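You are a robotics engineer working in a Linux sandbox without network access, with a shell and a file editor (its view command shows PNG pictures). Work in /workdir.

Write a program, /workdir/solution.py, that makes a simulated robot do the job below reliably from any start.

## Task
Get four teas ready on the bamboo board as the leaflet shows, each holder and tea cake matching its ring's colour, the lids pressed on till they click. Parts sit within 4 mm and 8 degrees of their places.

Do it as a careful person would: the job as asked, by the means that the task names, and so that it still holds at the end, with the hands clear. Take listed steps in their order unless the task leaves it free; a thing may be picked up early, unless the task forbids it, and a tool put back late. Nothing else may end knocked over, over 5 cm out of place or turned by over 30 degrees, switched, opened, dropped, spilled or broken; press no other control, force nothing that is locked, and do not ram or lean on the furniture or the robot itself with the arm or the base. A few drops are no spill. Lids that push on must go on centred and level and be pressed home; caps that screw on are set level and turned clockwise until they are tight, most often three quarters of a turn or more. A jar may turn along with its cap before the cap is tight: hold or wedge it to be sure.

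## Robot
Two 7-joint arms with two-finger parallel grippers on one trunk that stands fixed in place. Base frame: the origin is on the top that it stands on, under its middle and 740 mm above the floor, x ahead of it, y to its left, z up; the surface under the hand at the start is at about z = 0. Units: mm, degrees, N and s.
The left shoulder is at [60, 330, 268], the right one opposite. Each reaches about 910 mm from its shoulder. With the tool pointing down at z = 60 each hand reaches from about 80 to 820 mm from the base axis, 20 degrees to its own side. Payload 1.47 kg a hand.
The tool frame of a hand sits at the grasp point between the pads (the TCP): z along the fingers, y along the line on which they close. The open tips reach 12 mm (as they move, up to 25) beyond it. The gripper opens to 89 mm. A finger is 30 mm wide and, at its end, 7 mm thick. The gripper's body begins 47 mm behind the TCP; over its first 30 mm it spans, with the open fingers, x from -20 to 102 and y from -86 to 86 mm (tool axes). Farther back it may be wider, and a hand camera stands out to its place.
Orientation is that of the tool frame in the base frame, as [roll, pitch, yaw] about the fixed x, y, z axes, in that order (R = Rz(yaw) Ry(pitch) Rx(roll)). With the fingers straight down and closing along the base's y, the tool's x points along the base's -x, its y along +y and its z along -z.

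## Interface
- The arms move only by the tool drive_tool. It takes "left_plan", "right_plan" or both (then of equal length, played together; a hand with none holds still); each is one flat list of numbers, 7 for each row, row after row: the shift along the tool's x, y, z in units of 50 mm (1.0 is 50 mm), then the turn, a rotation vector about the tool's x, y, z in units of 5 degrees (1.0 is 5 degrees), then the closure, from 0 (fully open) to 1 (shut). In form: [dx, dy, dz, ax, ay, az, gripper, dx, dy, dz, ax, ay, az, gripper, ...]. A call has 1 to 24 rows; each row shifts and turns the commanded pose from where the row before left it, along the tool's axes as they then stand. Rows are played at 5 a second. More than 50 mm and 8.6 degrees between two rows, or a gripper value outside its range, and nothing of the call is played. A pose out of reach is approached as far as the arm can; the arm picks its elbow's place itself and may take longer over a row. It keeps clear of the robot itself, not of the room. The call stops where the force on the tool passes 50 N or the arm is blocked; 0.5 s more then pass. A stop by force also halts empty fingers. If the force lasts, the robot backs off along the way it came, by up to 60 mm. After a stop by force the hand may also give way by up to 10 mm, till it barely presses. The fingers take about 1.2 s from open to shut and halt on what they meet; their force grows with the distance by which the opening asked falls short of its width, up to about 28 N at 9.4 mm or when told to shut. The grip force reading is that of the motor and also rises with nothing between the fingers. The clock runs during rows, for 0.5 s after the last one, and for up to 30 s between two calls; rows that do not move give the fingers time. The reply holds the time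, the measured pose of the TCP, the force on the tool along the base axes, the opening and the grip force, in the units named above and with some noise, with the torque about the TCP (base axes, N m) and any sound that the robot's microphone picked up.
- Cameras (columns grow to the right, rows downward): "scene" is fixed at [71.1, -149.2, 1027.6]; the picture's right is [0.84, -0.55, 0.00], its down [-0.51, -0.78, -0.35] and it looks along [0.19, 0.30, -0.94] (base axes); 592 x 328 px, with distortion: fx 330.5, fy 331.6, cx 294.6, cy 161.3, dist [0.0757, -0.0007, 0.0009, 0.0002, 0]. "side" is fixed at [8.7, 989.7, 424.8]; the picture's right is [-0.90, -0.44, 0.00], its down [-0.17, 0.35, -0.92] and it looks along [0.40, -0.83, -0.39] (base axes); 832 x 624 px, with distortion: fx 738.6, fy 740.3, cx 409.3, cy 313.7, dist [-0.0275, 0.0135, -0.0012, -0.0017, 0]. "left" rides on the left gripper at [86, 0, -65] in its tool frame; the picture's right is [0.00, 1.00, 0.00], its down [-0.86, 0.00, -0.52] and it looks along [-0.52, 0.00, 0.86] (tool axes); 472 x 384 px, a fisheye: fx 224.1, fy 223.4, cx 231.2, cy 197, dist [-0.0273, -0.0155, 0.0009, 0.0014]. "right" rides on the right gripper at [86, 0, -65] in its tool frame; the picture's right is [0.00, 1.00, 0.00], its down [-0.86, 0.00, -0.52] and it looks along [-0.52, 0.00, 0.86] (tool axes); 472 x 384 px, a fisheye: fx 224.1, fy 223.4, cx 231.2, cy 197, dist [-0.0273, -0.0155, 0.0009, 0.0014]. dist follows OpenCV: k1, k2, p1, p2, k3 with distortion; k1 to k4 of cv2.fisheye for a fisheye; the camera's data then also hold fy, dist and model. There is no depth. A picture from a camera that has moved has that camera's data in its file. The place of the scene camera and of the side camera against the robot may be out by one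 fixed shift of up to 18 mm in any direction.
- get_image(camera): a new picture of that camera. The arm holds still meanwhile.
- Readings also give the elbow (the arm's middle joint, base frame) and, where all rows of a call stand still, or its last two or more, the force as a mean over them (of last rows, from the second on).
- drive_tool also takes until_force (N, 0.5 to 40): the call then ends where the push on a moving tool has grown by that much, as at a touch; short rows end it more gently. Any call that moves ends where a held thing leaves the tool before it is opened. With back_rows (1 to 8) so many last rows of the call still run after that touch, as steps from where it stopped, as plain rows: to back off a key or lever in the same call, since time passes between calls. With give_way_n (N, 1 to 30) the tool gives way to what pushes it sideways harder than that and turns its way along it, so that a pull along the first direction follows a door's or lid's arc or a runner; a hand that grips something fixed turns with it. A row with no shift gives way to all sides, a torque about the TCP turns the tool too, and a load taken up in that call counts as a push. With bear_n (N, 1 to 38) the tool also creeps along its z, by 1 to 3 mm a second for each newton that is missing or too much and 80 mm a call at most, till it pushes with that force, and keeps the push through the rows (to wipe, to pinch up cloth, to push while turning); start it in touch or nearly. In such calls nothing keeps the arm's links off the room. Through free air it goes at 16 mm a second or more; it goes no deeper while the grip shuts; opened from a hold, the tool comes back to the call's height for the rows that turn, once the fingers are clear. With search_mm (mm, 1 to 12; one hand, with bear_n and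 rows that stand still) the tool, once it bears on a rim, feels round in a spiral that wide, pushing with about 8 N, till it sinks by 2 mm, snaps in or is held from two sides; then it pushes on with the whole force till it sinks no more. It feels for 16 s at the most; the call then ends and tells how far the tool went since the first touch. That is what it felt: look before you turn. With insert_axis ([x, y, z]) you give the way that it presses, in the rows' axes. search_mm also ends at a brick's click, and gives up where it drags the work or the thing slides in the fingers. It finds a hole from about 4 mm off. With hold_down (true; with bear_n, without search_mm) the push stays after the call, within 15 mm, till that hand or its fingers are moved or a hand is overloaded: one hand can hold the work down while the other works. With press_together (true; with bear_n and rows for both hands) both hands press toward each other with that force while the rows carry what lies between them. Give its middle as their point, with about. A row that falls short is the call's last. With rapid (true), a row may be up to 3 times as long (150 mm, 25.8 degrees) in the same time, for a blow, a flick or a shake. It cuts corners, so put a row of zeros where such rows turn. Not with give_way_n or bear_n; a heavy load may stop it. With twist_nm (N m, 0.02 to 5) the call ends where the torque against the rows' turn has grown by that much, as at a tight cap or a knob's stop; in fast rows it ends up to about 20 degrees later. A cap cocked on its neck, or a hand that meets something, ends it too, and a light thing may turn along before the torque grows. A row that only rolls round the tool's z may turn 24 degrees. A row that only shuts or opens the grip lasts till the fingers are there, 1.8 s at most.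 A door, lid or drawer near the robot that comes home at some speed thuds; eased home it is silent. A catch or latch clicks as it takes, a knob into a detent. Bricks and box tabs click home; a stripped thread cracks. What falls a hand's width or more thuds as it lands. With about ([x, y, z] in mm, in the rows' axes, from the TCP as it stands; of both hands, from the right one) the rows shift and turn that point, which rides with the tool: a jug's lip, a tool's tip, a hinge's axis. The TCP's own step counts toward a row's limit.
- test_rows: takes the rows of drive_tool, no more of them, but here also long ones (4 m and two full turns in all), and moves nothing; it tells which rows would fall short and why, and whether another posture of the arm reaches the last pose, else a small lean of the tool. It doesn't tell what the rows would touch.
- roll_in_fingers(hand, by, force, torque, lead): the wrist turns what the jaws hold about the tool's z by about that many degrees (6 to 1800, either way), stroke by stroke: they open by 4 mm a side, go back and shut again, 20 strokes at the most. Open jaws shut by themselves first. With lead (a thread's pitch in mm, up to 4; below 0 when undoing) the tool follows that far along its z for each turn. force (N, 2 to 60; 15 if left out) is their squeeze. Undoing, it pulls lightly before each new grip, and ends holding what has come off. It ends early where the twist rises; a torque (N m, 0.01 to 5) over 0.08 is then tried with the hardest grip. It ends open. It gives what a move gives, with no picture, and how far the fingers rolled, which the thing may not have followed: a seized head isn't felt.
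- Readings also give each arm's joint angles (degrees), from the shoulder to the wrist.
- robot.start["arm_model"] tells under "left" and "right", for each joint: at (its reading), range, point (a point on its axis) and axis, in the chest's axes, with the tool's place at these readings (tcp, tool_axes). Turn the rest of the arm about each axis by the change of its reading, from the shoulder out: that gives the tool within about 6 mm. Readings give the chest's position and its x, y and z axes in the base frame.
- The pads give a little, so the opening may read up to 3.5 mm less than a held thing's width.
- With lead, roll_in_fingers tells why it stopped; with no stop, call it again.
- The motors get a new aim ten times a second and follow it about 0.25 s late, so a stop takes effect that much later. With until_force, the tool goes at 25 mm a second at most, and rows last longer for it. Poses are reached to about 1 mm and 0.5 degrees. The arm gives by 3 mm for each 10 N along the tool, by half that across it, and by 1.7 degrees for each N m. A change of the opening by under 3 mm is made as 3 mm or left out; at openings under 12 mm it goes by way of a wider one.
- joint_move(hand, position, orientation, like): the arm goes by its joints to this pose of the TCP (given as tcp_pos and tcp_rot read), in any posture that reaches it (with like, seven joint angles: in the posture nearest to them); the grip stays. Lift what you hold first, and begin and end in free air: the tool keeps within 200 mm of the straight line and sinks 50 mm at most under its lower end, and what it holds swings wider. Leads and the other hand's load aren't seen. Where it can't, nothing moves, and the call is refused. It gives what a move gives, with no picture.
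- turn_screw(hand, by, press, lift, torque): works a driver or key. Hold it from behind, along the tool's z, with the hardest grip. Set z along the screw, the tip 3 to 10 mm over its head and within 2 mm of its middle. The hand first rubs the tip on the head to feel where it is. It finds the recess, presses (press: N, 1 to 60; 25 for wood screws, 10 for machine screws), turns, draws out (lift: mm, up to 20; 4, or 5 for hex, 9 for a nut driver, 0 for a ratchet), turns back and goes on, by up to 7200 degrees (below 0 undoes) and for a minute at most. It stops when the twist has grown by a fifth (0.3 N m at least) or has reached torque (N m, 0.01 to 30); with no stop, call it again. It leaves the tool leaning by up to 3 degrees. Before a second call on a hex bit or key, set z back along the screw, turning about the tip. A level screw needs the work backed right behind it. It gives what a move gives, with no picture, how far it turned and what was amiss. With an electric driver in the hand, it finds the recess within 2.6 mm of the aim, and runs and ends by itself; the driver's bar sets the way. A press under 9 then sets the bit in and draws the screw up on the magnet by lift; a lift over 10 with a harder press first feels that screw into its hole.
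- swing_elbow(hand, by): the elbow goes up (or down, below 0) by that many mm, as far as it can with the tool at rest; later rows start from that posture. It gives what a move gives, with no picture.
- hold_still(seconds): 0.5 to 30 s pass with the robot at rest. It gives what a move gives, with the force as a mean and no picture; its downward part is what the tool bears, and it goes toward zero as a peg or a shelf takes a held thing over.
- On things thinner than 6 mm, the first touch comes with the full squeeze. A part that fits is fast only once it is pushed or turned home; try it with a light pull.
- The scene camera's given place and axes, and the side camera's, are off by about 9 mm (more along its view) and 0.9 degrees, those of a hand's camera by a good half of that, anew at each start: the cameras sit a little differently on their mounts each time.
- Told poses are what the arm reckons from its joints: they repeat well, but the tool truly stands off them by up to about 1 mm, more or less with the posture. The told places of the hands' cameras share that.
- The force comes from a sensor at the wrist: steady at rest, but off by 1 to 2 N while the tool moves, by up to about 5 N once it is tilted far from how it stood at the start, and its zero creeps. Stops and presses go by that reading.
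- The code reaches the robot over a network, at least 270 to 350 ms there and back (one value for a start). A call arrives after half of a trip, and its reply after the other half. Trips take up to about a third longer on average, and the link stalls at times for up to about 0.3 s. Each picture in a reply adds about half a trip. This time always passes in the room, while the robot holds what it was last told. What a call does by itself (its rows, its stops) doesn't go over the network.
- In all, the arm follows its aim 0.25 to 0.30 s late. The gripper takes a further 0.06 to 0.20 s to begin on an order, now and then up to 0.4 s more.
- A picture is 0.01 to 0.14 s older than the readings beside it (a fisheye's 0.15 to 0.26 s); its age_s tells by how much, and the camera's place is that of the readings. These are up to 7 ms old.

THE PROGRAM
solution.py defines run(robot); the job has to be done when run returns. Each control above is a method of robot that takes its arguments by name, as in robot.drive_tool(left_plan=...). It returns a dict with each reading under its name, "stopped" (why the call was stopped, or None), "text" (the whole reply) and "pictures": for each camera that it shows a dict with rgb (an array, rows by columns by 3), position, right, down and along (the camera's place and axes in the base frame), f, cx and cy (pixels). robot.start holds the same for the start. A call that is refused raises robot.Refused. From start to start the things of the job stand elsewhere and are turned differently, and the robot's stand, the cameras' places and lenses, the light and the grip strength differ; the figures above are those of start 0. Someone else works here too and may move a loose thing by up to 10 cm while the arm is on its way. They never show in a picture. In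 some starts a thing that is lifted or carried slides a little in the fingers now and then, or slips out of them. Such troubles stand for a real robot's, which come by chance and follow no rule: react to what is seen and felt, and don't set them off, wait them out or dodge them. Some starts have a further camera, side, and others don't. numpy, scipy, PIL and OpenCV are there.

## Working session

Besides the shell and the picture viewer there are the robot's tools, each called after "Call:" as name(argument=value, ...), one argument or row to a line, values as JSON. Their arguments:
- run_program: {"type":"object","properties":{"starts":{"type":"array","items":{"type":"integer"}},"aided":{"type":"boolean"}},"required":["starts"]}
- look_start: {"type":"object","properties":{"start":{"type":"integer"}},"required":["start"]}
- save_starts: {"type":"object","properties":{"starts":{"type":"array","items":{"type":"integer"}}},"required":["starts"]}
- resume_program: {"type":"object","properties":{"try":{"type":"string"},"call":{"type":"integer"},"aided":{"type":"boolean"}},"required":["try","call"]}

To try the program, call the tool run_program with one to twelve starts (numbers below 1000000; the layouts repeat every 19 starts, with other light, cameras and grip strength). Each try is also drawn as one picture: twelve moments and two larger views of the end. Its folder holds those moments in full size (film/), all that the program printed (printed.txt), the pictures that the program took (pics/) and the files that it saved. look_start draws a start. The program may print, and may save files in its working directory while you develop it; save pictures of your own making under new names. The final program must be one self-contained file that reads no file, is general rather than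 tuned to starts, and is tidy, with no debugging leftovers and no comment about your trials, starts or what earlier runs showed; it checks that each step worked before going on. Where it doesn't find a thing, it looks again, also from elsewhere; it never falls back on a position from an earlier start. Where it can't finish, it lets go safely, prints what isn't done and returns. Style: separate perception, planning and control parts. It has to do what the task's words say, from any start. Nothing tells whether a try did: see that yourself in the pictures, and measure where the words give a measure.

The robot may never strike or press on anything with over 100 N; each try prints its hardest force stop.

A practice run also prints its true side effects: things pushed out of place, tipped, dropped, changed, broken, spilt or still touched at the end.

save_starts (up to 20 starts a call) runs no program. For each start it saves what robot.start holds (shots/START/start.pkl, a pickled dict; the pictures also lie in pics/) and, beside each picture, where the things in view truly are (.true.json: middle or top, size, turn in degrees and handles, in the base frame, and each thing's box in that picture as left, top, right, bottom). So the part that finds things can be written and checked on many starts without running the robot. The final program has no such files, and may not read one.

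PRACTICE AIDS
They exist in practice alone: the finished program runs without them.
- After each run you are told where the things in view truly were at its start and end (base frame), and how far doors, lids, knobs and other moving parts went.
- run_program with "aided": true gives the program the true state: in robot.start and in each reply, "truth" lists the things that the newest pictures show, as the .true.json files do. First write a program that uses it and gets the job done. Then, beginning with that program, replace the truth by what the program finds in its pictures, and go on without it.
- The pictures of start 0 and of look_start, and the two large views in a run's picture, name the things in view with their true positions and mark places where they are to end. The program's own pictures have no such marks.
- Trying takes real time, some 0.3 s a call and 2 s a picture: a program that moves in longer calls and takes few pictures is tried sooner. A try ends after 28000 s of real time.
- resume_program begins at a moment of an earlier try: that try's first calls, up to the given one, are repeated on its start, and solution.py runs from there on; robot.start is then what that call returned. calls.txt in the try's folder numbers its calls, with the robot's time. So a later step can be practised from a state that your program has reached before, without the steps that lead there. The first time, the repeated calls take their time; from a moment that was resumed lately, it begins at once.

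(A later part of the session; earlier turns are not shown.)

View /workdir/pics/m2.png

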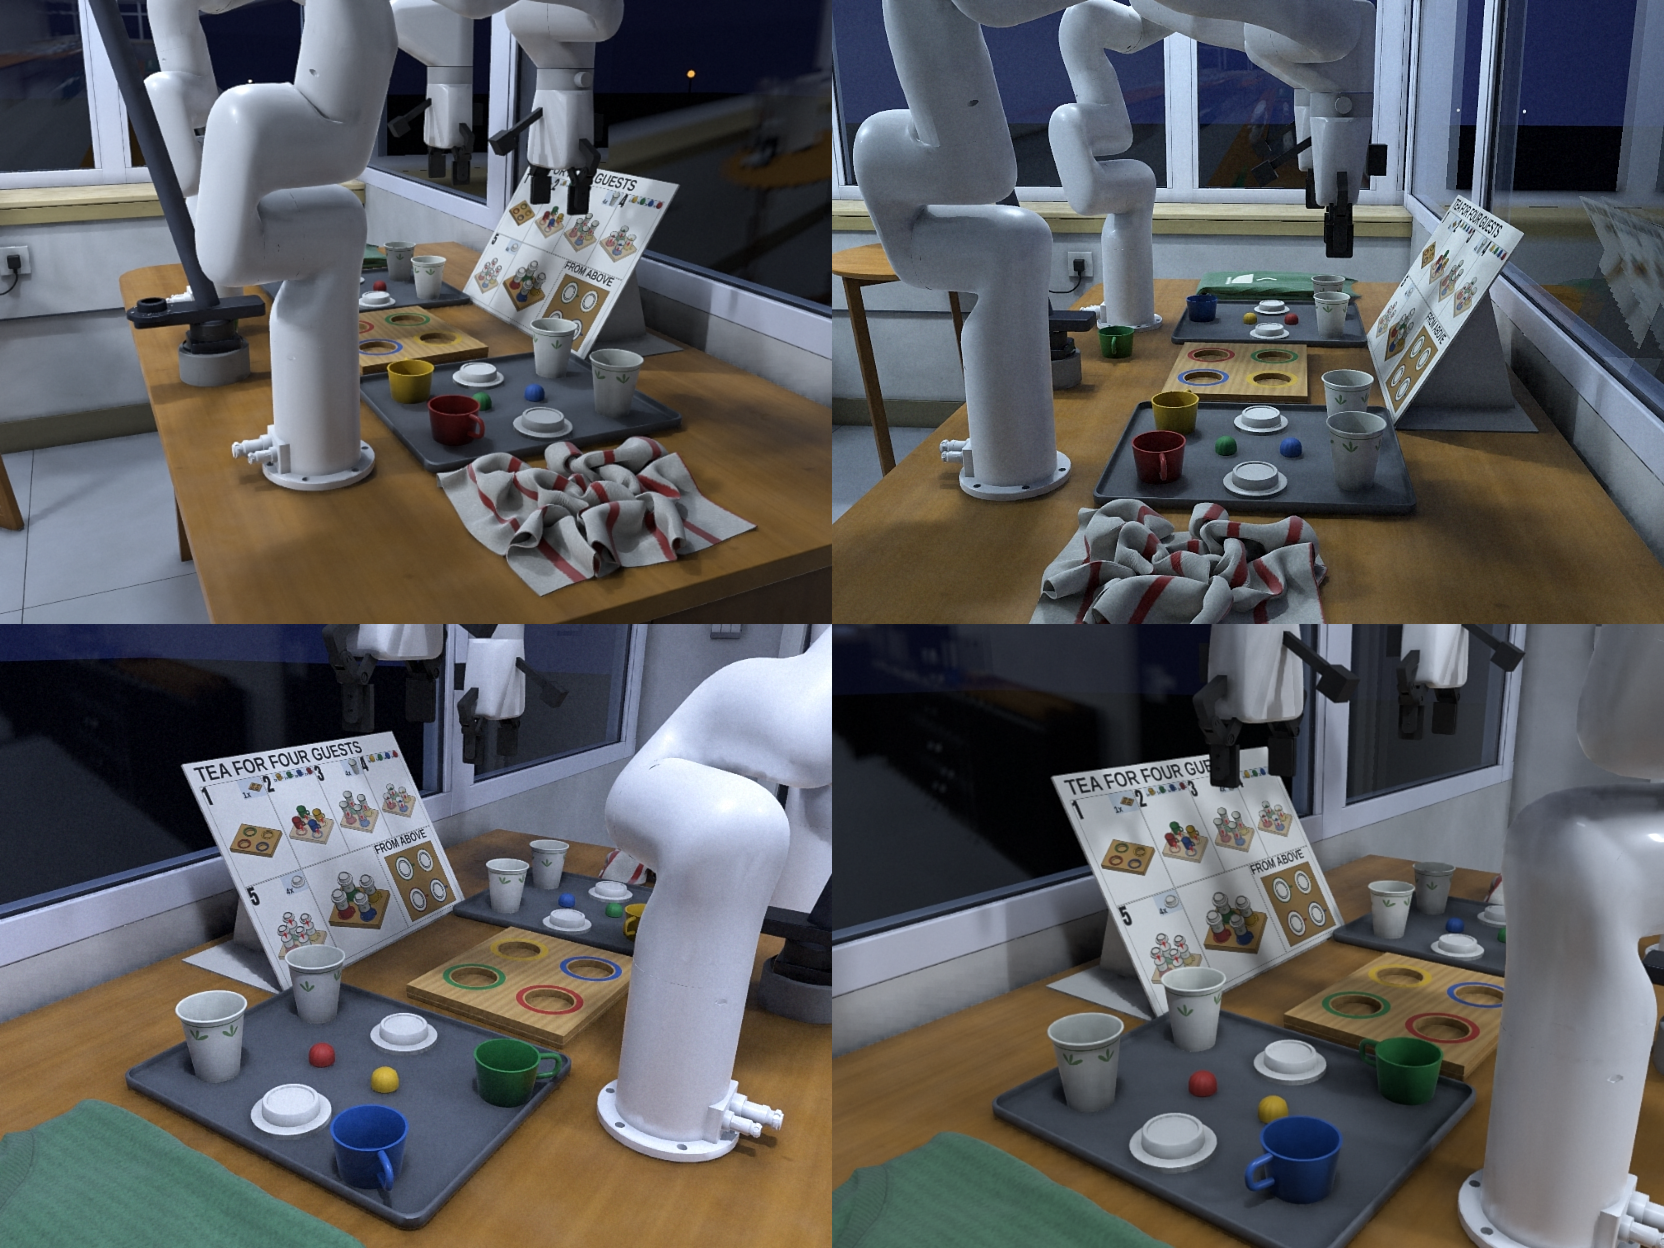

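```bash
mkdir -p /workdir/dev; cd /workdir; cat > dev/base.py <<'E'
import numpy as np, cv2, pickle
from scipy.spatial.transform import Rotation as Rot

def rpy(r): return Rot.from_euler('xyz', r, degrees=True).as_matrix()
def down(yaw=0.0, lean=0.0):
    """tool down; yaw 0: closing along y, camera toward the robot. lean>0: fingers point forward"""
    return Rot.from_euler('z', yaw, degrees=True).as_matrix() @ Rot.from_euler('y', -lean, degrees=True).as_matrix() @ np.diag([-1.,1.,-1.])

class Bot:
    def __init__(s, robot):
        s.r=robot; s.last=robot.start; s.grip={'left':0.,'right':0.}
    def pose(s,h):
        return np.array(s.last[h+'_tcp_pos'],float), rpy(s.last[h+'_tcp_rot'])
    def rows(s,h,p1,R1=None,step=45.,g=None,p0=None,R0=None):
        if p0 is None: p0,R0=s.pose(h)
        if R1 is None: R1=R0
        if g is None: g=s.grip[h]
        p1=np.array(p1,float)
        rv=Rot.from_matrix(R0.T@R1).as_rotvec()
        n=max(1,int(np.ceil(max(np.linalg.norm(p1-p0)/step,np.degrees(np.linalg.norm(rv))/8.0))))
        out=[]
        for i in range(n):
            Ri=R0@Rot.from_rotvec(rv*i/n).as_matrix()
            out.append(list(Ri.T@(p1-p0)/n/50)+list(np.degrees(rv)/n/5)+[g])
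        return out
    def play(s,h,rows,**kw):
        for i in range(0,len(rows),24):
            s.last=s.r.drive_tool(**{h+'_plan':[float(x) for r in rows[i:i+24] for x in r]},**kw)
            if s.last['stopped']: print('STOP',s.last['stopped']); break
        return s.last
    def move(s,h,p,R=None,step=45.,g=None,**kw):
        if g is not None: s.grip[h]=g
        r=s.play(h,s.rows(h,p,R,step),**kw)
        q,Q=s.pose(h)
        print(h,'to',np.round(p,1),'err',np.round(q-p,1),'rot',s.last[h+'_tcp_rot'],'F',s.last[h+'_contact_force'],'gap',s.last[h+'_finger_gap'],s.last[h+'_finger_force'],'J',s.last[h+'_joint angles'],'t',s.last['time'])
        return r
    def pic(s,c,name=None):
        r=s.r.get_image(camera=c)
        p=r['pictures'][c]
        if name: pickle.dump(r,open(name+'.pkl','wb'))
        return p
E
cat > dev/e1.py <<'E'
def run(robot):
    b=Bot(robot)
    R=down(0,28)
    def camto(h,c,R): return np.array(c)-R@np.array([86,0,-65.])
    b.move('left',[300,380,330],down(0))
    r=b.move('right',camto('right',[300,40,300],R),R)
    print(r.keys(), r['pictures'].keys()); print(r['text'])
    b.pic('right','l0')
    r=robot.get_image(camera='scene'); print(r.keys()); print(r['text'])
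    b.pic('side')
E
cat dev/base.py dev/e1.py > solution.py
```

```text
(no output)
```

Call:
run_program(
  starts=[2],
  aided=true,
)

```text
start 2: the program ran to its end; ended at 6 s after 5 calls; force stops 0; side effects: none; picture: runs/002_start2/film.png
truly, at the start (base frame, mm): bamboo cup board middle [295.0, 40.0, 9.0], turned -90.0 degrees; blue cup holder middle [107.0, 144.0, 21.0], turned 136.0 degrees; white guest cup middle [452.0, 415.0, 41.0], turned -130.0 degrees; blue tea cake middle [380.0, -260.0, 14.0], turned 0.0 degrees; green cup holder middle [224.0, 365.0, 25.0], turned 97.0 degrees; white guest cup middle [452.0, 265.0, 41.0], turned -50.0 degrees; green tea cake middle [300.0, -260.0, 14.0], turned 0.0 degrees; yellow cup holder middle [231.0, -180.0, 25.0], turned 75.0 degrees; white guest cup middle [452.0, -185.0, 41.0], turned -130.0 degrees; yellow tea cake middle [300.0, 340.0, 14.0], turned 0.0 degrees; red cup holder middle [231.0, -340.0, 25.0], turned -75.0 degrees; white guest cup middle [452.0, -335.0, 41.0], turned -50.0 degrees; red tea cake middle [380.0, 340.0, 14.0], turned 0.0 degrees; white cup lid middle [340.0, 428.0, 13.0], turned 0.0 degrees; white cup lid middle [340.0, 252.0, 13.0], turned 0.0 degrees; white cup lid middle [340.0, -172.0, 13.0], turned 0.0 degrees
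truly, at the end (base frame, mm): bamboo cup board middle [295.0, 40.0, 9.0], turned -90.0 degrees; blue cup holder middle [107.0, 144.0, 21.0], turned 136.0 degrees; white guest cup middle [452.0, 415.0, 41.0], turned -130.0 degrees; blue tea cake middle [380.0, -260.0, 14.0], turned 0.0 degrees; green cup holder middle [224.0, 365.0, 25.0], turned 97.0 degrees; white guest cup middle [452.0, 265.0, 41.0], turned -50.0 degrees; green tea cake middle [300.0, -260.0, 14.0], turned 0.0 degrees; yellow cup holder middle [231.0, -180.0, 25.0], turned 75.0 degrees; white guest cup middle [452.0, -185.0, 41.0], turned -130.0 degrees; yellow tea cake middle [300.0, 340.0, 14.0], turned 0.0 degrees; red cup holder middle [231.0, -340.0, 25.0], turned -75.0 degrees; white guest cup middle [452.0, -335.0, 41.0], turned -50.0 degrees; red tea cake middle [380.0, 340.0, 14.0], turned 0.0 degrees; white cup lid middle [340.0, 428.0, 13.0], turned 0.0 degrees; white cup lid middle [340.0, 252.0, 13.0], turned 0.0 degrees; white cup lid middle [340.0, -172.0, 13.0], turned 0.0 degrees
left to [300 380 330] err [-0.3  0.6 -0.4] rot [-179.9, 0.0, 180.0] F [0.3, -0.8, 0.3] gap 88.7 0.1 J [44.9, -59.6, -30.8, 135.8, -26.5, 98.8, -156.3] t 2.1
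right to [406.4  40.  283. ] err [-0.   0.   0.4] rot [179.9, 27.8, -180.0] F [1.5, 0.8, -2.0] gap 88.7 0.2 J [64.0, -6.2, -8.7, 121.1, -30.2, 52.2, -108.7] t 4.1
dict_keys(['stopped', 'text', 'time', 'left_tcp_pos', 'left_tcp_rot', 'left_contact_force', 'left_moment', 'left_finger_gap', 'left_finger_force', 'left_joint angles', 'left_elbow', 'right_tcp_pos', 'right_tcp_rot', 'right_contact_force', 'right_moment', 'right_finger_gap', 'right_finger_force', 'right_joint angles', 'right_elbow', "right joints allow a turn about the tool's z of", 'chest position', 'chest axes', 'truth', 'pictures']) dict_keys([])
time: 4.1
left_tcp_pos: [300.0, 380.2, 329.7]
left_tcp_rot: [-180.0, 0.0, 180.0]
left_contact_force: [0.3, -0.7, 0.7]
left_moment: [0.09, 0.04, 0.0]
left_finger_gap: 88.7
left_finger_force: 0.1
left_joint angles: [44.9, -59.5, -30.8, 135.7, -26.5, 98.8, -156.2]
left_elbow: [-83.9, 511.2, 456.1]
right_tcp_pos: [406.4, 40.0, 283.4]
right_tcp_rot: [179.9, 27.8, -180.0]
right_contact_force: [1.5, 0.8, -2.0]
right_moment: [-0.11, 0.08, -0.08]
right_finger_gap: 88.7
right_finger_force: 0.2
right_joint angles: [64.0, -6.2, -8.7, 121.1, -30.2, 52.2, -108.7]
right_elbow: [76.0, -315.0, 565.2]
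right joints allow a turn about the tool's z of: [280.0, -60.0]
chest position: [-0.1, 0.0, 268.1]
chest axes: [[1.0, 0.0001, 0.0], [-0.0001, 1.0, 0.0], [0.0, 0.0, 1.0]]
dict_keys(['stopped', 'text', 'taken', 'truth', 'pictures'])
taken
```

```bash
cd /workdir; ls -R runs/002_start2; cat runs/002_start2/calls.txt; python3 - <<'E'
import cv2,glob
f=sorted(glob.glob('/workdir/runs/002_start2/pics/*right.png'))
print(f)
im=cv2.imread(f[-1]); im=cv2.rotate(im,cv2.ROTATE_180)
cv2.imwrite('/workdir/pics/v.png',cv2.resize(im,None,fx=3,fy=3,interpolation=cv2.INTER_CUBIC))
E
```

```text
runs/002_start2:
calls.txt
film
film.png
l0.pkl
pics
printed.txt
solution.py

runs/002_start2/film:
00_0s.png
01_0s.png
02_0s.png
03_5s.png
04_5s.png
05_5s.png
06_5s.png
07_5s.png
08_5s.png
09_6s.png
10_6s.png
11_6s.png

runs/002_start2/pics:
000_left.json
000_left.png
000_right.json
000_right.png
000_scene.json
000_scene.png
000_side.json
000_side.png
003_right.json
003_right.png
004_scene.json
004_scene.png
005_side.json
005_side.png
1 2.1 s drive_tool
2 4.1 s drive_tool
3 4.5 s get_image
4 5.0 s get_image
5 5.5 s get_image
['/workdir/runs/002_start2/pics/000_right.png', '/workdir/runs/002_start2/pics/003_right.png']
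```

View /workdir/pics/v.png

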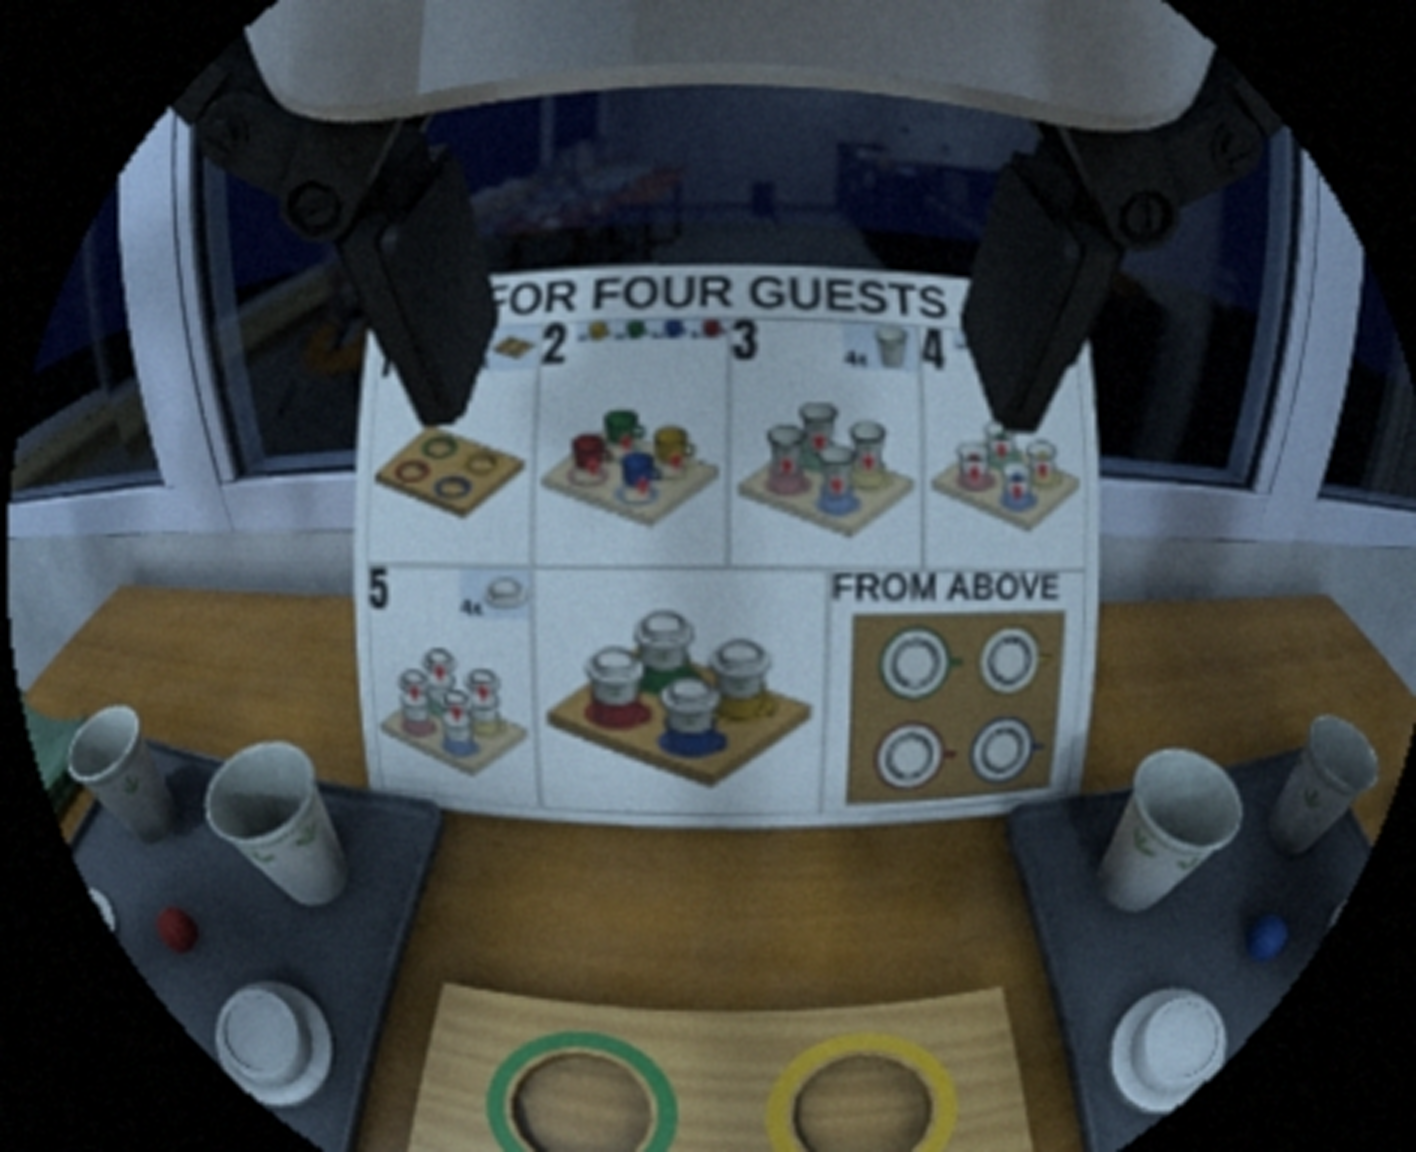

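View /workdir/runs/002_start2/film.png

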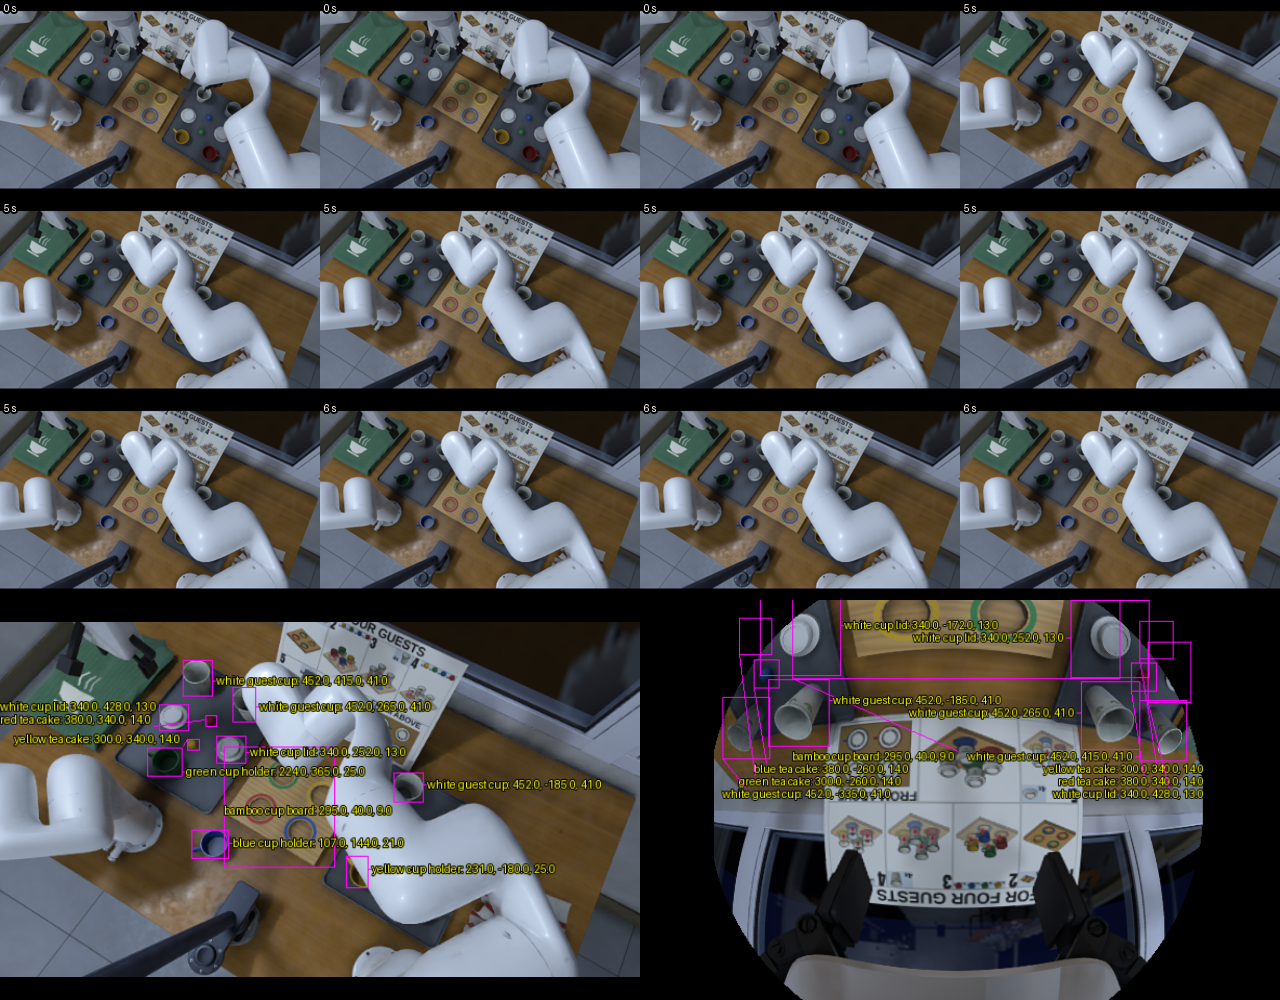

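```bash
cd /workdir; cat > dev/cam.py <<'E'
import numpy as np, cv2, json
def load(path):
    p=json.load(open(path.replace('.png','.json'))); p['rgb']=cv2.imread(path)[:,:,::-1].copy(); return p
class Cam:
    def __init__(s,p):
        s.rgb=p['rgb']; s.c=np.array(p['position'],float)
        M=np.array([p['right'],p['down'],p['along']],float)
        u,_,vt=np.linalg.svd(M); s.R=u@vt
        s.fx=p['f']; s.fy=p.get('fy',p['f']); s.cx=p['cx']; s.cy=p['cy']; s.d=np.array(p.get('dist',[0]*5),float); s.fish=p.get('model')=='fisheye'
    def project(s,P):
        q=(np.asarray(P,float)-s.c)@s.R.T
        if s.fish:
            r=np.hypot(q[...,0],q[...,1]); t=np.arctan2(r,q[...,2]); t2=t*t; k=s.d
            td=t*(1+t2*(k[0]+t2*(k[1]+t2*(k[2]+t2*k[3]))))
            sc=td/np.maximum(r,1e-9); x=q[...,0]*sc; y=q[...,1]*sc
        else:
            a=q[...,0]/q[...,2]; b=q[...,1]/q[...,2]; r2=a*a+b*b; k=s.d
            f=1+r2*(k[0]+r2*(k[1]+r2*k[4]))
            x=a*f+2*k[2]*a*b+k[3]*(r2+2*a*a); y=b*f+k[2]*(r2+2*b*b)+2*k[3]*a*b
        return np.stack([x*s.fx+s.cx,y*s.fy+s.cy],-1)
    def ray(s,uv):
        uv=np.asarray(uv,float); x=(uv[...,0]-s.cx)/s.fx; y=(uv[...,1]-s.cy)/s.fy; k=s.d
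        if s.fish:
            td=np.hypot(x,y); t=td.copy()
            for _ in range(10):
                t2=t*t; t=td/(1+t2*(k[0]+t2*(k[1]+t2*(k[2]+t2*k[3]))))
            sc=np.sin(t)/np.maximum(td,1e-9); q=np.stack([x*sc,y*sc,np.cos(t)],-1)
        else:
            a,b=x.copy(),y.copy()
            for _ in range(10):
                r2=a*a+b*b; f=1+r2*(k[0]+r2*(k[1]+r2*k[4]))
                a,b=(x-2*k[2]*a*b-k[3]*(r2+2*a*a))/f,(y-k[2]*(r2+2*b*b)-2*k[3]*a*b)/f
            q=np.stack([a,b,np.ones_like(a)],-1); q/=np.linalg.norm(q,axis=-1,keepdims=True)
        return q@s.R
    def onz(s,uv,z):
        d=s.ray(uv); return s.c+d*((z-s.c[2])/d[...,2])[...,None]
E
python3 - <<'E'
import sys; sys.path.insert(0,'/workdir/dev')
from cam import *
c=Cam(load('/workdir/runs/002_start2/pics/003_right.png'))
f=lambda x,y:(471-(x+.5)/3+.5,383-(y+.5)/3+.5)
for p in [(720,828),(440,815),(1010,812)]: print(c.onz(f(*p),0))
d=c.ray(f(720,265)); print(c.c,d)
for t in range(300,420,20): print(c.c+d*t)
s=Cam(load('/workdir/shots/12/pics/000_side.png'))
for uv in [(1524-832,231),(1392-832,418),(1461-832,192),(1366-832,345)]:
    d=s.ray(uv); print([np.round(s.c+d*(y-s.c[1])/d[1]) for y in (-150,230)])
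E
```

```text
[516.97668784  41.54709508   0.        ]
[514.26454981 201.73717268   0.        ]
[ 515.11118496 -125.01552986    0.        ]
[299.5  40.4 299.2] [ 0.99523363  0.00132995 -0.09751023]
[598.0700903   40.79898392 269.94693197]
[617.97476299  40.82558285 267.99672743]
[637.87943567  40.85218178 266.0465229 ]
[657.78410836  40.87878071 264.09631836]
[677.68878105  40.90537963 262.14611383]
[697.59345374  40.93197856 260.19590929]
[array([ 654., -150.,  267.]), array([754., 230., 205.])]
[array([ 503., -150.,   14.]), array([ 548.,  230., -142.])]
[array([ 573., -150.,  315.]), array([643., 230., 270.])]
[array([ 464., -150.,  115.]), array([495., 230.,  -4.])]
```

```bash
cd /workdir; cat > dev/e1.py <<'E'
def run(robot):
    b=Bot(robot)
    R=down(0,31)
    def camto(h,c,R): return np.array(c)-R@np.array([86,0,-65.])
    b.move('left',[350,400,330],down(0))
    b.move('right',camto('right',[330,40,300],R),R)
    for s,ys in ((205,(130,40,-60)),(75,(-70,30,140))):
        for y in ys:
            P=np.array([517,y,0])+s*np.array([.463,0,.886])+135*np.array([-.886,0,.463])
            b.move('right',camto('right',P,R),R)
            b.pic('right')
    b.move('right',[350,40,220],down(0))
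    b.pic('right')
    b.move('right',[295,40,100],down(0))
    b.pic('right')
    b.move('right',[228,-192,180],down(0))
    b.move('right',[228,-192,90],down(0))
    b.pic('right')
    b.move('right',[300,-260,90],down(0))
    b.move('right',[300,-260,45],down(0))
    b.pic('right')
    b.move('right',[340,-172,120],down(0))
    b.move('right',[340,-172,55],down(0))
    b.pic('right')
    b.move('right',[340,-172,130],down(0))
    b.move('right',[452,-335,130],down(0))
    b.pic('right')
    for g in (0.2,0.4,0.6,0.7,0.8,1.0):
        b.grip['right']=g
        b.play('right',[[0]*6+[g]]*4)
        print(g,b.last['right_finger_gap'],b.last['right_finger_force'],b.last['right_tcp_pos'])
        if g in (0.4,0.7,1.0): b.pic('right'); b.pic('side')
E
cat dev/base.py dev/e1.py > solution.py
```

```text
(no output)
```

Call:
run_program(
  starts=[2],
  aided=true,
)

```text
start 2: the program ran to its end; ended at 54 s after 42 calls; force stops 0; side effects: none; picture: runs/003_start2/film.png
truly, at the start (base frame, mm): bamboo cup board middle [295.0, 40.0, 9.0], turned -90.0 degrees; blue cup holder middle [107.0, 144.0, 21.0], turned 136.0 degrees; white guest cup middle [452.0, 415.0, 41.0], turned -130.0 degrees; blue tea cake middle [380.0, -260.0, 14.0], turned 0.0 degrees; green cup holder middle [224.0, 365.0, 25.0], turned 97.0 degrees; white guest cup middle [452.0, 265.0, 41.0], turned -50.0 degrees; green tea cake middle [300.0, -260.0, 14.0], turned 0.0 degrees; yellow cup holder middle [231.0, -180.0, 25.0], turned 75.0 degrees; white guest cup middle [452.0, -185.0, 41.0], turned -130.0 degrees; yellow tea cake middle [300.0, 340.0, 14.0], turned 0.0 degrees; red cup holder middle [231.0, -340.0, 25.0], turned -75.0 degrees; white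 guest cup middle [452.0, -335.0, 41.0], turned -50.0 degrees; red tea cake middle [380.0, 340.0, 14.0], turned 0.0 degrees; white cup lid middle [340.0, 428.0, 13.0], turned 0.0 degrees; white cup lid middle [340.0, 252.0, 13.0], turned 0.0 degrees; white cup lid middle [340.0, -172.0, 13.0], turned 0.0 degrees
truly, at the end (base frame, mm): bamboo cup board middle [295.0, 40.0, 9.0], turned -90.0 degrees; blue cup holder middle [107.0, 144.0, 21.0], turned 136.0 degrees; white guest cup middle [452.0, 415.0, 41.0], turned -130.0 degrees; blue tea cake middle [380.0, -260.0, 14.0], turned 0.0 degrees; green cup holder middle [224.0, 365.0, 25.0], turned 97.0 degrees; white guest cup middle [452.0, 265.0, 41.0], turned -50.0 degrees; green tea cake middle [300.0, -260.0, 14.0], turned 0.0 degrees; yellow cup holder middle [231.0, -180.0, 25.0], turned 75.0 degrees; white guest cup middle [452.0, -185.0, 41.0], turned -130.0 degrees; yellow tea cake middle [300.0, 340.0, 14.0], turned 0.0 degrees; red cup holder middle [231.0, -340.0, 25.0], turned -75.0 degrees; white guest cup middle [452.0, -335.0, 41.0], turned -50.0 degrees; red tea cake middle [380.0, 340.0, 14.0], turned 0.0 degrees; white cup lid middle [340.0, 428.0, 13.0], turned 0.0 degrees; white cup lid middle [340.0, 252.0, 13.0], turned 0.0 degrees; white cup lid middle [340.0, -172.0, 13.0], turned 0.0 degrees
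, 100.1, -23.7, 37.6, -125.0] t 9.9
right to [599.5 -60.  232.7] err [ 0.4  0.9 -0.6] rot [179.8, 31.1, -180.0] F [1.4, 1.5, -2.1] gap 88.7 0.0 J [44.1, 9.9, -15.2, 115.1, -24.8, 30.1, -131.5] t 11.9
right to [539.3 -70.  117.5] err [-0.6 -1.  -0. ] rot [-179.9, 30.8, -180.0] F [1.8, 1.3, -2.0] gap 88.7 0.0 J [52.0, 13.0, -23.7, 130.9, -44.5, 14.0, -108.6] t 14.1
right to [539.3  30.  117.5] err [0.6 0.4 0.3] rot [-180.0, 31.0, 179.8] F [1.3, 1.5, -2.2] gap 88.7 0.1 J [55.4, 22.1, -16.7, 116.8, -38.3, 22.5, -105.4] t 16.1
right to [539.3 140.  117.5] err [-0.1 -0.3 -0.2] rot [-179.9, 31.1, 179.8] F [1.9, 1.4, -2.1] gap 88.7 0.0 J [59.8, 34.8, -12.8, 96.2, -30.9, 33.1, -105.6] t 18.1
right to [350  40 220] err [ 0.7 -1.3  0.1] rot [179.7, 0.5, -179.5] F [-0.3, 0.1, 0.0] gap 88.7 0.1 J [50.7, 0.1, 1.1, 118.3, -0.2, 61.0, -128.5] t 20.7
right to [295  40 100] err [-1.4  0.1  0.7] rot [-179.7, -0.2, 179.9] F [-0.7, 0.0, 0.4] gap 88.7 0.0 J [52.8, 5.3, 4.9, 133.5, -0.6, 41.5, -121.8] t 22.7
right to [ 228 -192  180] err [ 0.8 -0.2 -1. ] rot [179.7, -0.2, 179.9] F [0.1, 0.3, -0.4] gap 88.7 0.1 J [47.1, -53.9, -7.8, 165.8, -6.4, 68.0, -135.0] t 25.5
right to [ 228 -192   90] err [-0.9 -1.2  0.4] rot [-179.7, -0.4, 180.0] F [-0.4, -0.2, -0.7] gap 88.7 0.0 J [46.5, -42.6, -9.8, 176.2, -9.1, 46.8, -134.5] t 26.8
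right to [ 300 -260   90] err [0.8 0.1 0.1] rot [179.9, 0.1, -179.9] F [-0.1, 0.3, 0.3] gap 88.7 0.1 J [34.8, -33.3, -22.8, 170.2, -18.3, 42.4, -150.9] t 28.8
right to [ 300 -260   45] err [0.2 0.5 0.3] rot [180.0, 0.1, -179.9] F [-0.5, 0.7, -0.2] gap 88.7 0.1 J [35.8, -21.5, -25.1, 172.4, -19.3, 28.4, -150.8] t 30.1
right to [ 340 -172  120] err [-0.2 -1.  -0.7] rot [-179.9, 0.2, -180.0] F [-0.3, -0.3, 0.3] gap 88.7 0.1 J [46.6, -20.2, -17.9, 155.8, -9.1, 43.6, -143.7] t 32.8
right to [ 340 -172   55] err [0.2 0.9 1.1] rot [-180.0, 0.2, -179.9] F [0.1, 0.1, 0.2] gap 88.7 0.1 J [48.1, -8.2, -19.6, 158.9, -6.0, 28.8, -146.1] t 34.9
right to [ 340 -172  130] err [-0.2 -0.2 -0.7] rot [179.8, -0.3, -179.9] F [0.3, 0.4, -0.5] gap 88.7 0.1 J [46.5, -21.3, -17.7, 154.7, -8.3, 46.1, -144.3] t 36.6
right to [ 452 -335  130] err [ 0.  -1.2  0.5] rot [179.9, 0.0, 179.8] F [0.0, 0.5, -0.3] gap 88.7 0.0 J [37.2, -8.1, -38.0, 141.4, -6.9, 45.3, -175.4] t 38.7
0.2 70.9 0.0 [451.7, -335.3, 130.7]
0.4 52.8 0.0 [451.7, -335.3, 130.6]
0.6 35.9 0.0 [451.7, -335.3, 130.6]
0.7 26.8 0.1 [451.7, -335.3, 130.5]
0.8 18.1 0.0 [451.7, -335.3, 130.5]
1.0 0.0 20.3 [451.6, -335.3, 130.5]
```

```bash
cd /workdir; cat > dev/mont.py <<'E'
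import cv2,sys,numpy as np
# mont.py out cols scale rot files...
out,cols,sc,rot=sys.argv[1],int(sys.argv[2]),float(sys.argv[3]),int(sys.argv[4])
ims=[]
for f in sys.argv[5:]:
    crop=None
    if '@' in f: f,c=f.split('@'); crop=list(map(int,c.split(',')))
    im=cv2.imread(f)
    if crop: im=im[crop[1]:crop[3],crop[0]:crop[2]]
    if rot: im=cv2.rotate(im,cv2.ROTATE_180)
    im=cv2.resize(im,None,fx=sc,fy=sc,interpolation=cv2.INTER_CUBIC)
    cv2.putText(im,f.split('/')[-1][:-4],(3,14),0,.5,(0,255,255),1)
    ims.append(im)
H=max(i.shape[0] for i in ims); W=max(i.shape[1] for i in ims)
ims=[cv2.copyMakeBorder(i,0,H-i.shape[0],0,W-i.shape[1],0) for i in ims]
while len(ims)%cols: ims.append(ims[0]*0)
cv2.imwrite(out,np.vstack([np.hstack(ims[i:i+cols]) for i in range(0,len(ims),cols)]))
E
ls runs/003_start2/pics/*.png | tr '\n' ' '; P=runs/003_start2/pics; c=@90,60,380,330; python3 dev/mont.py pics/v.png 3 2.1 1 $P/004_right.png$c $P/006_right.png$c $P/008_right.png$c $P/014_right.png$c $P/012_right.png$c $P/010_right.png$c
```

```text
runs/003_start2/pics/000_left.png runs/003_start2/pics/000_right.png runs/003_start2/pics/000_scene.png runs/003_start2/pics/000_side.png runs/003_start2/pics/005_right.png runs/003_start2/pics/007_right.png runs/003_start2/pics/009_right.png runs/003_start2/pics/012_right.png runs/003_start2/pics/014_right.png runs/003_start2/pics/016_right.png runs/003_start2/pics/019_right.png runs/003_start2/pics/021_right.png runs/003_start2/pics/025_right.png runs/003_start2/pics/028_right.png runs/003_start2/pics/032_right.png runs/003_start2/pics/036_right.png runs/003_start2/pics/039_right.png runs/003_start2/pics/041_side.png runs/003_start2/pics/044_right.png runs/003_start2/pics/045_side.png runs/003_start2/pics/049_right.png runs/003_start2/pics/050_side.png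 [ WARN:0@0.014] global loadsave.cpp:275 findDecoder imread_('runs/003_start2/pics/004_right.png'): can't open/read file: check file path/integrity
Traceback (most recent call last):
  File "/workdir/dev/mont.py", line 9, in <module>
    if crop: im=im[crop[1]:crop[3],crop[0]:crop[2]]
                ~~^^^^^^^^^^^^^^^^^^^^^^^^^^^^^^^^^
TypeError: 'NoneType' object is not subscriptable
```

View /workdir/pics/v.png

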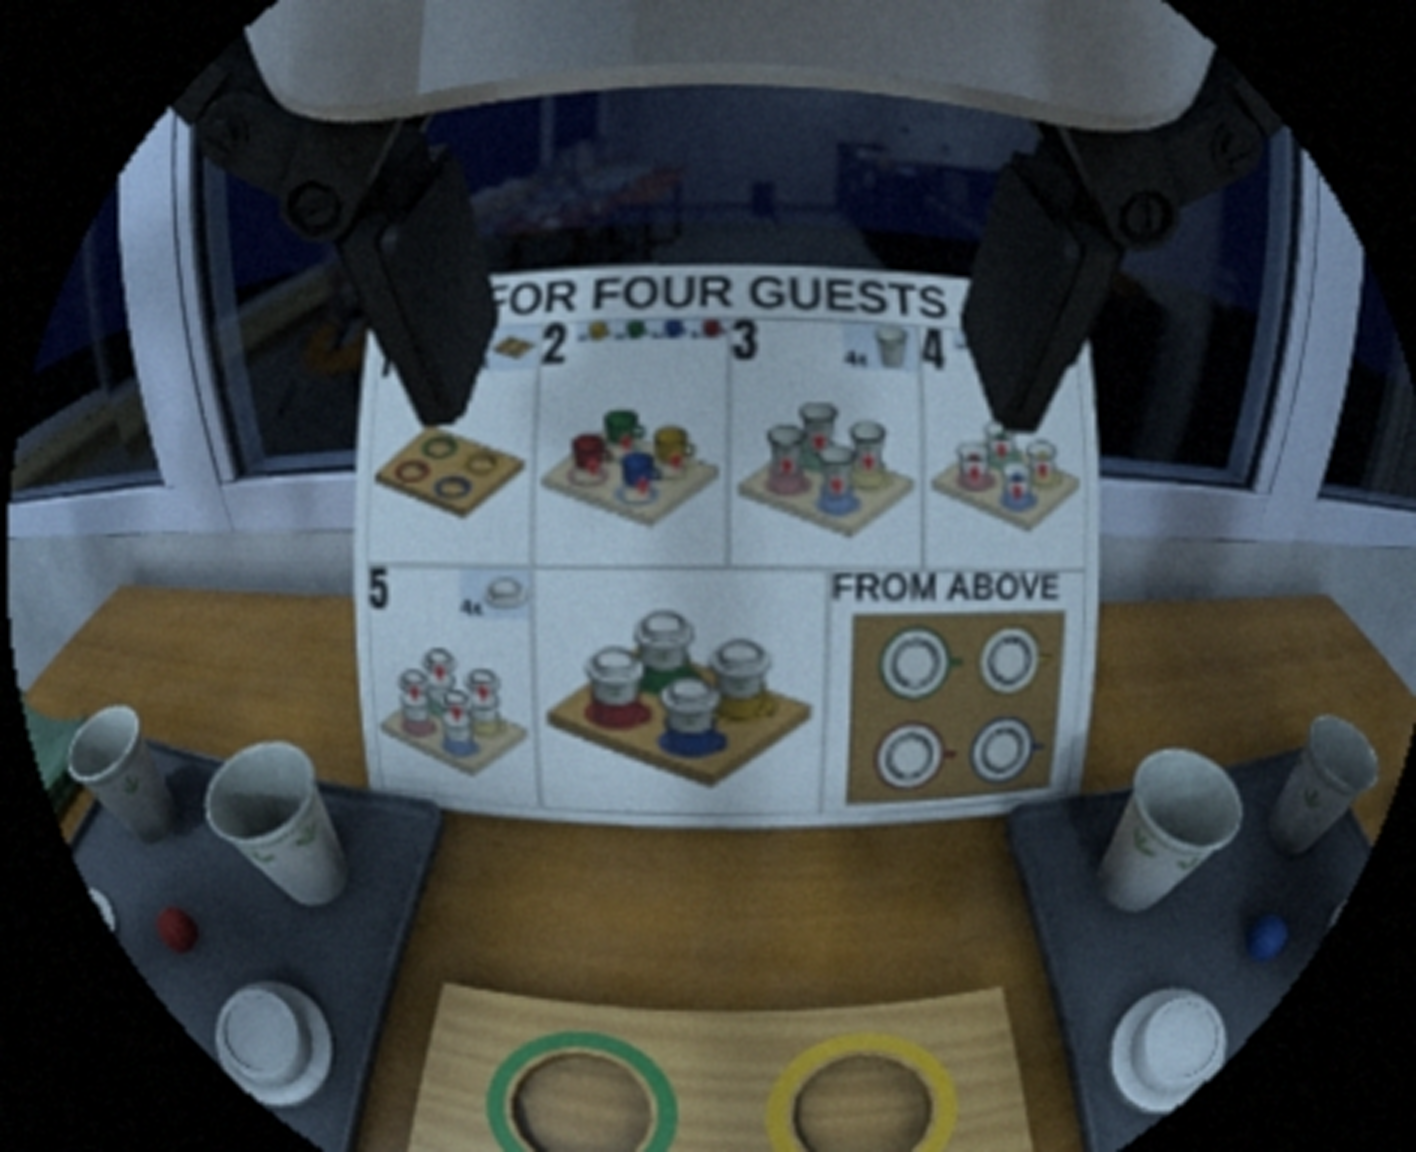

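```bash
cd /workdir; P=runs/003_start2/pics; c=@90,60,380,330; python3 dev/mont.py pics/v.png 3 2.1 1 $P/005_right.png$c $P/007_right.png$c $P/009_right.png$c $P/016_right.png$c $P/014_right.png$c $P/012_right.png$c;  python3 dev/mont.py pics/v2.png 3 1.3 1 $P/0{19,21,25,28,32,36,39,44,49}_right.png
```

```text
(no output)
```

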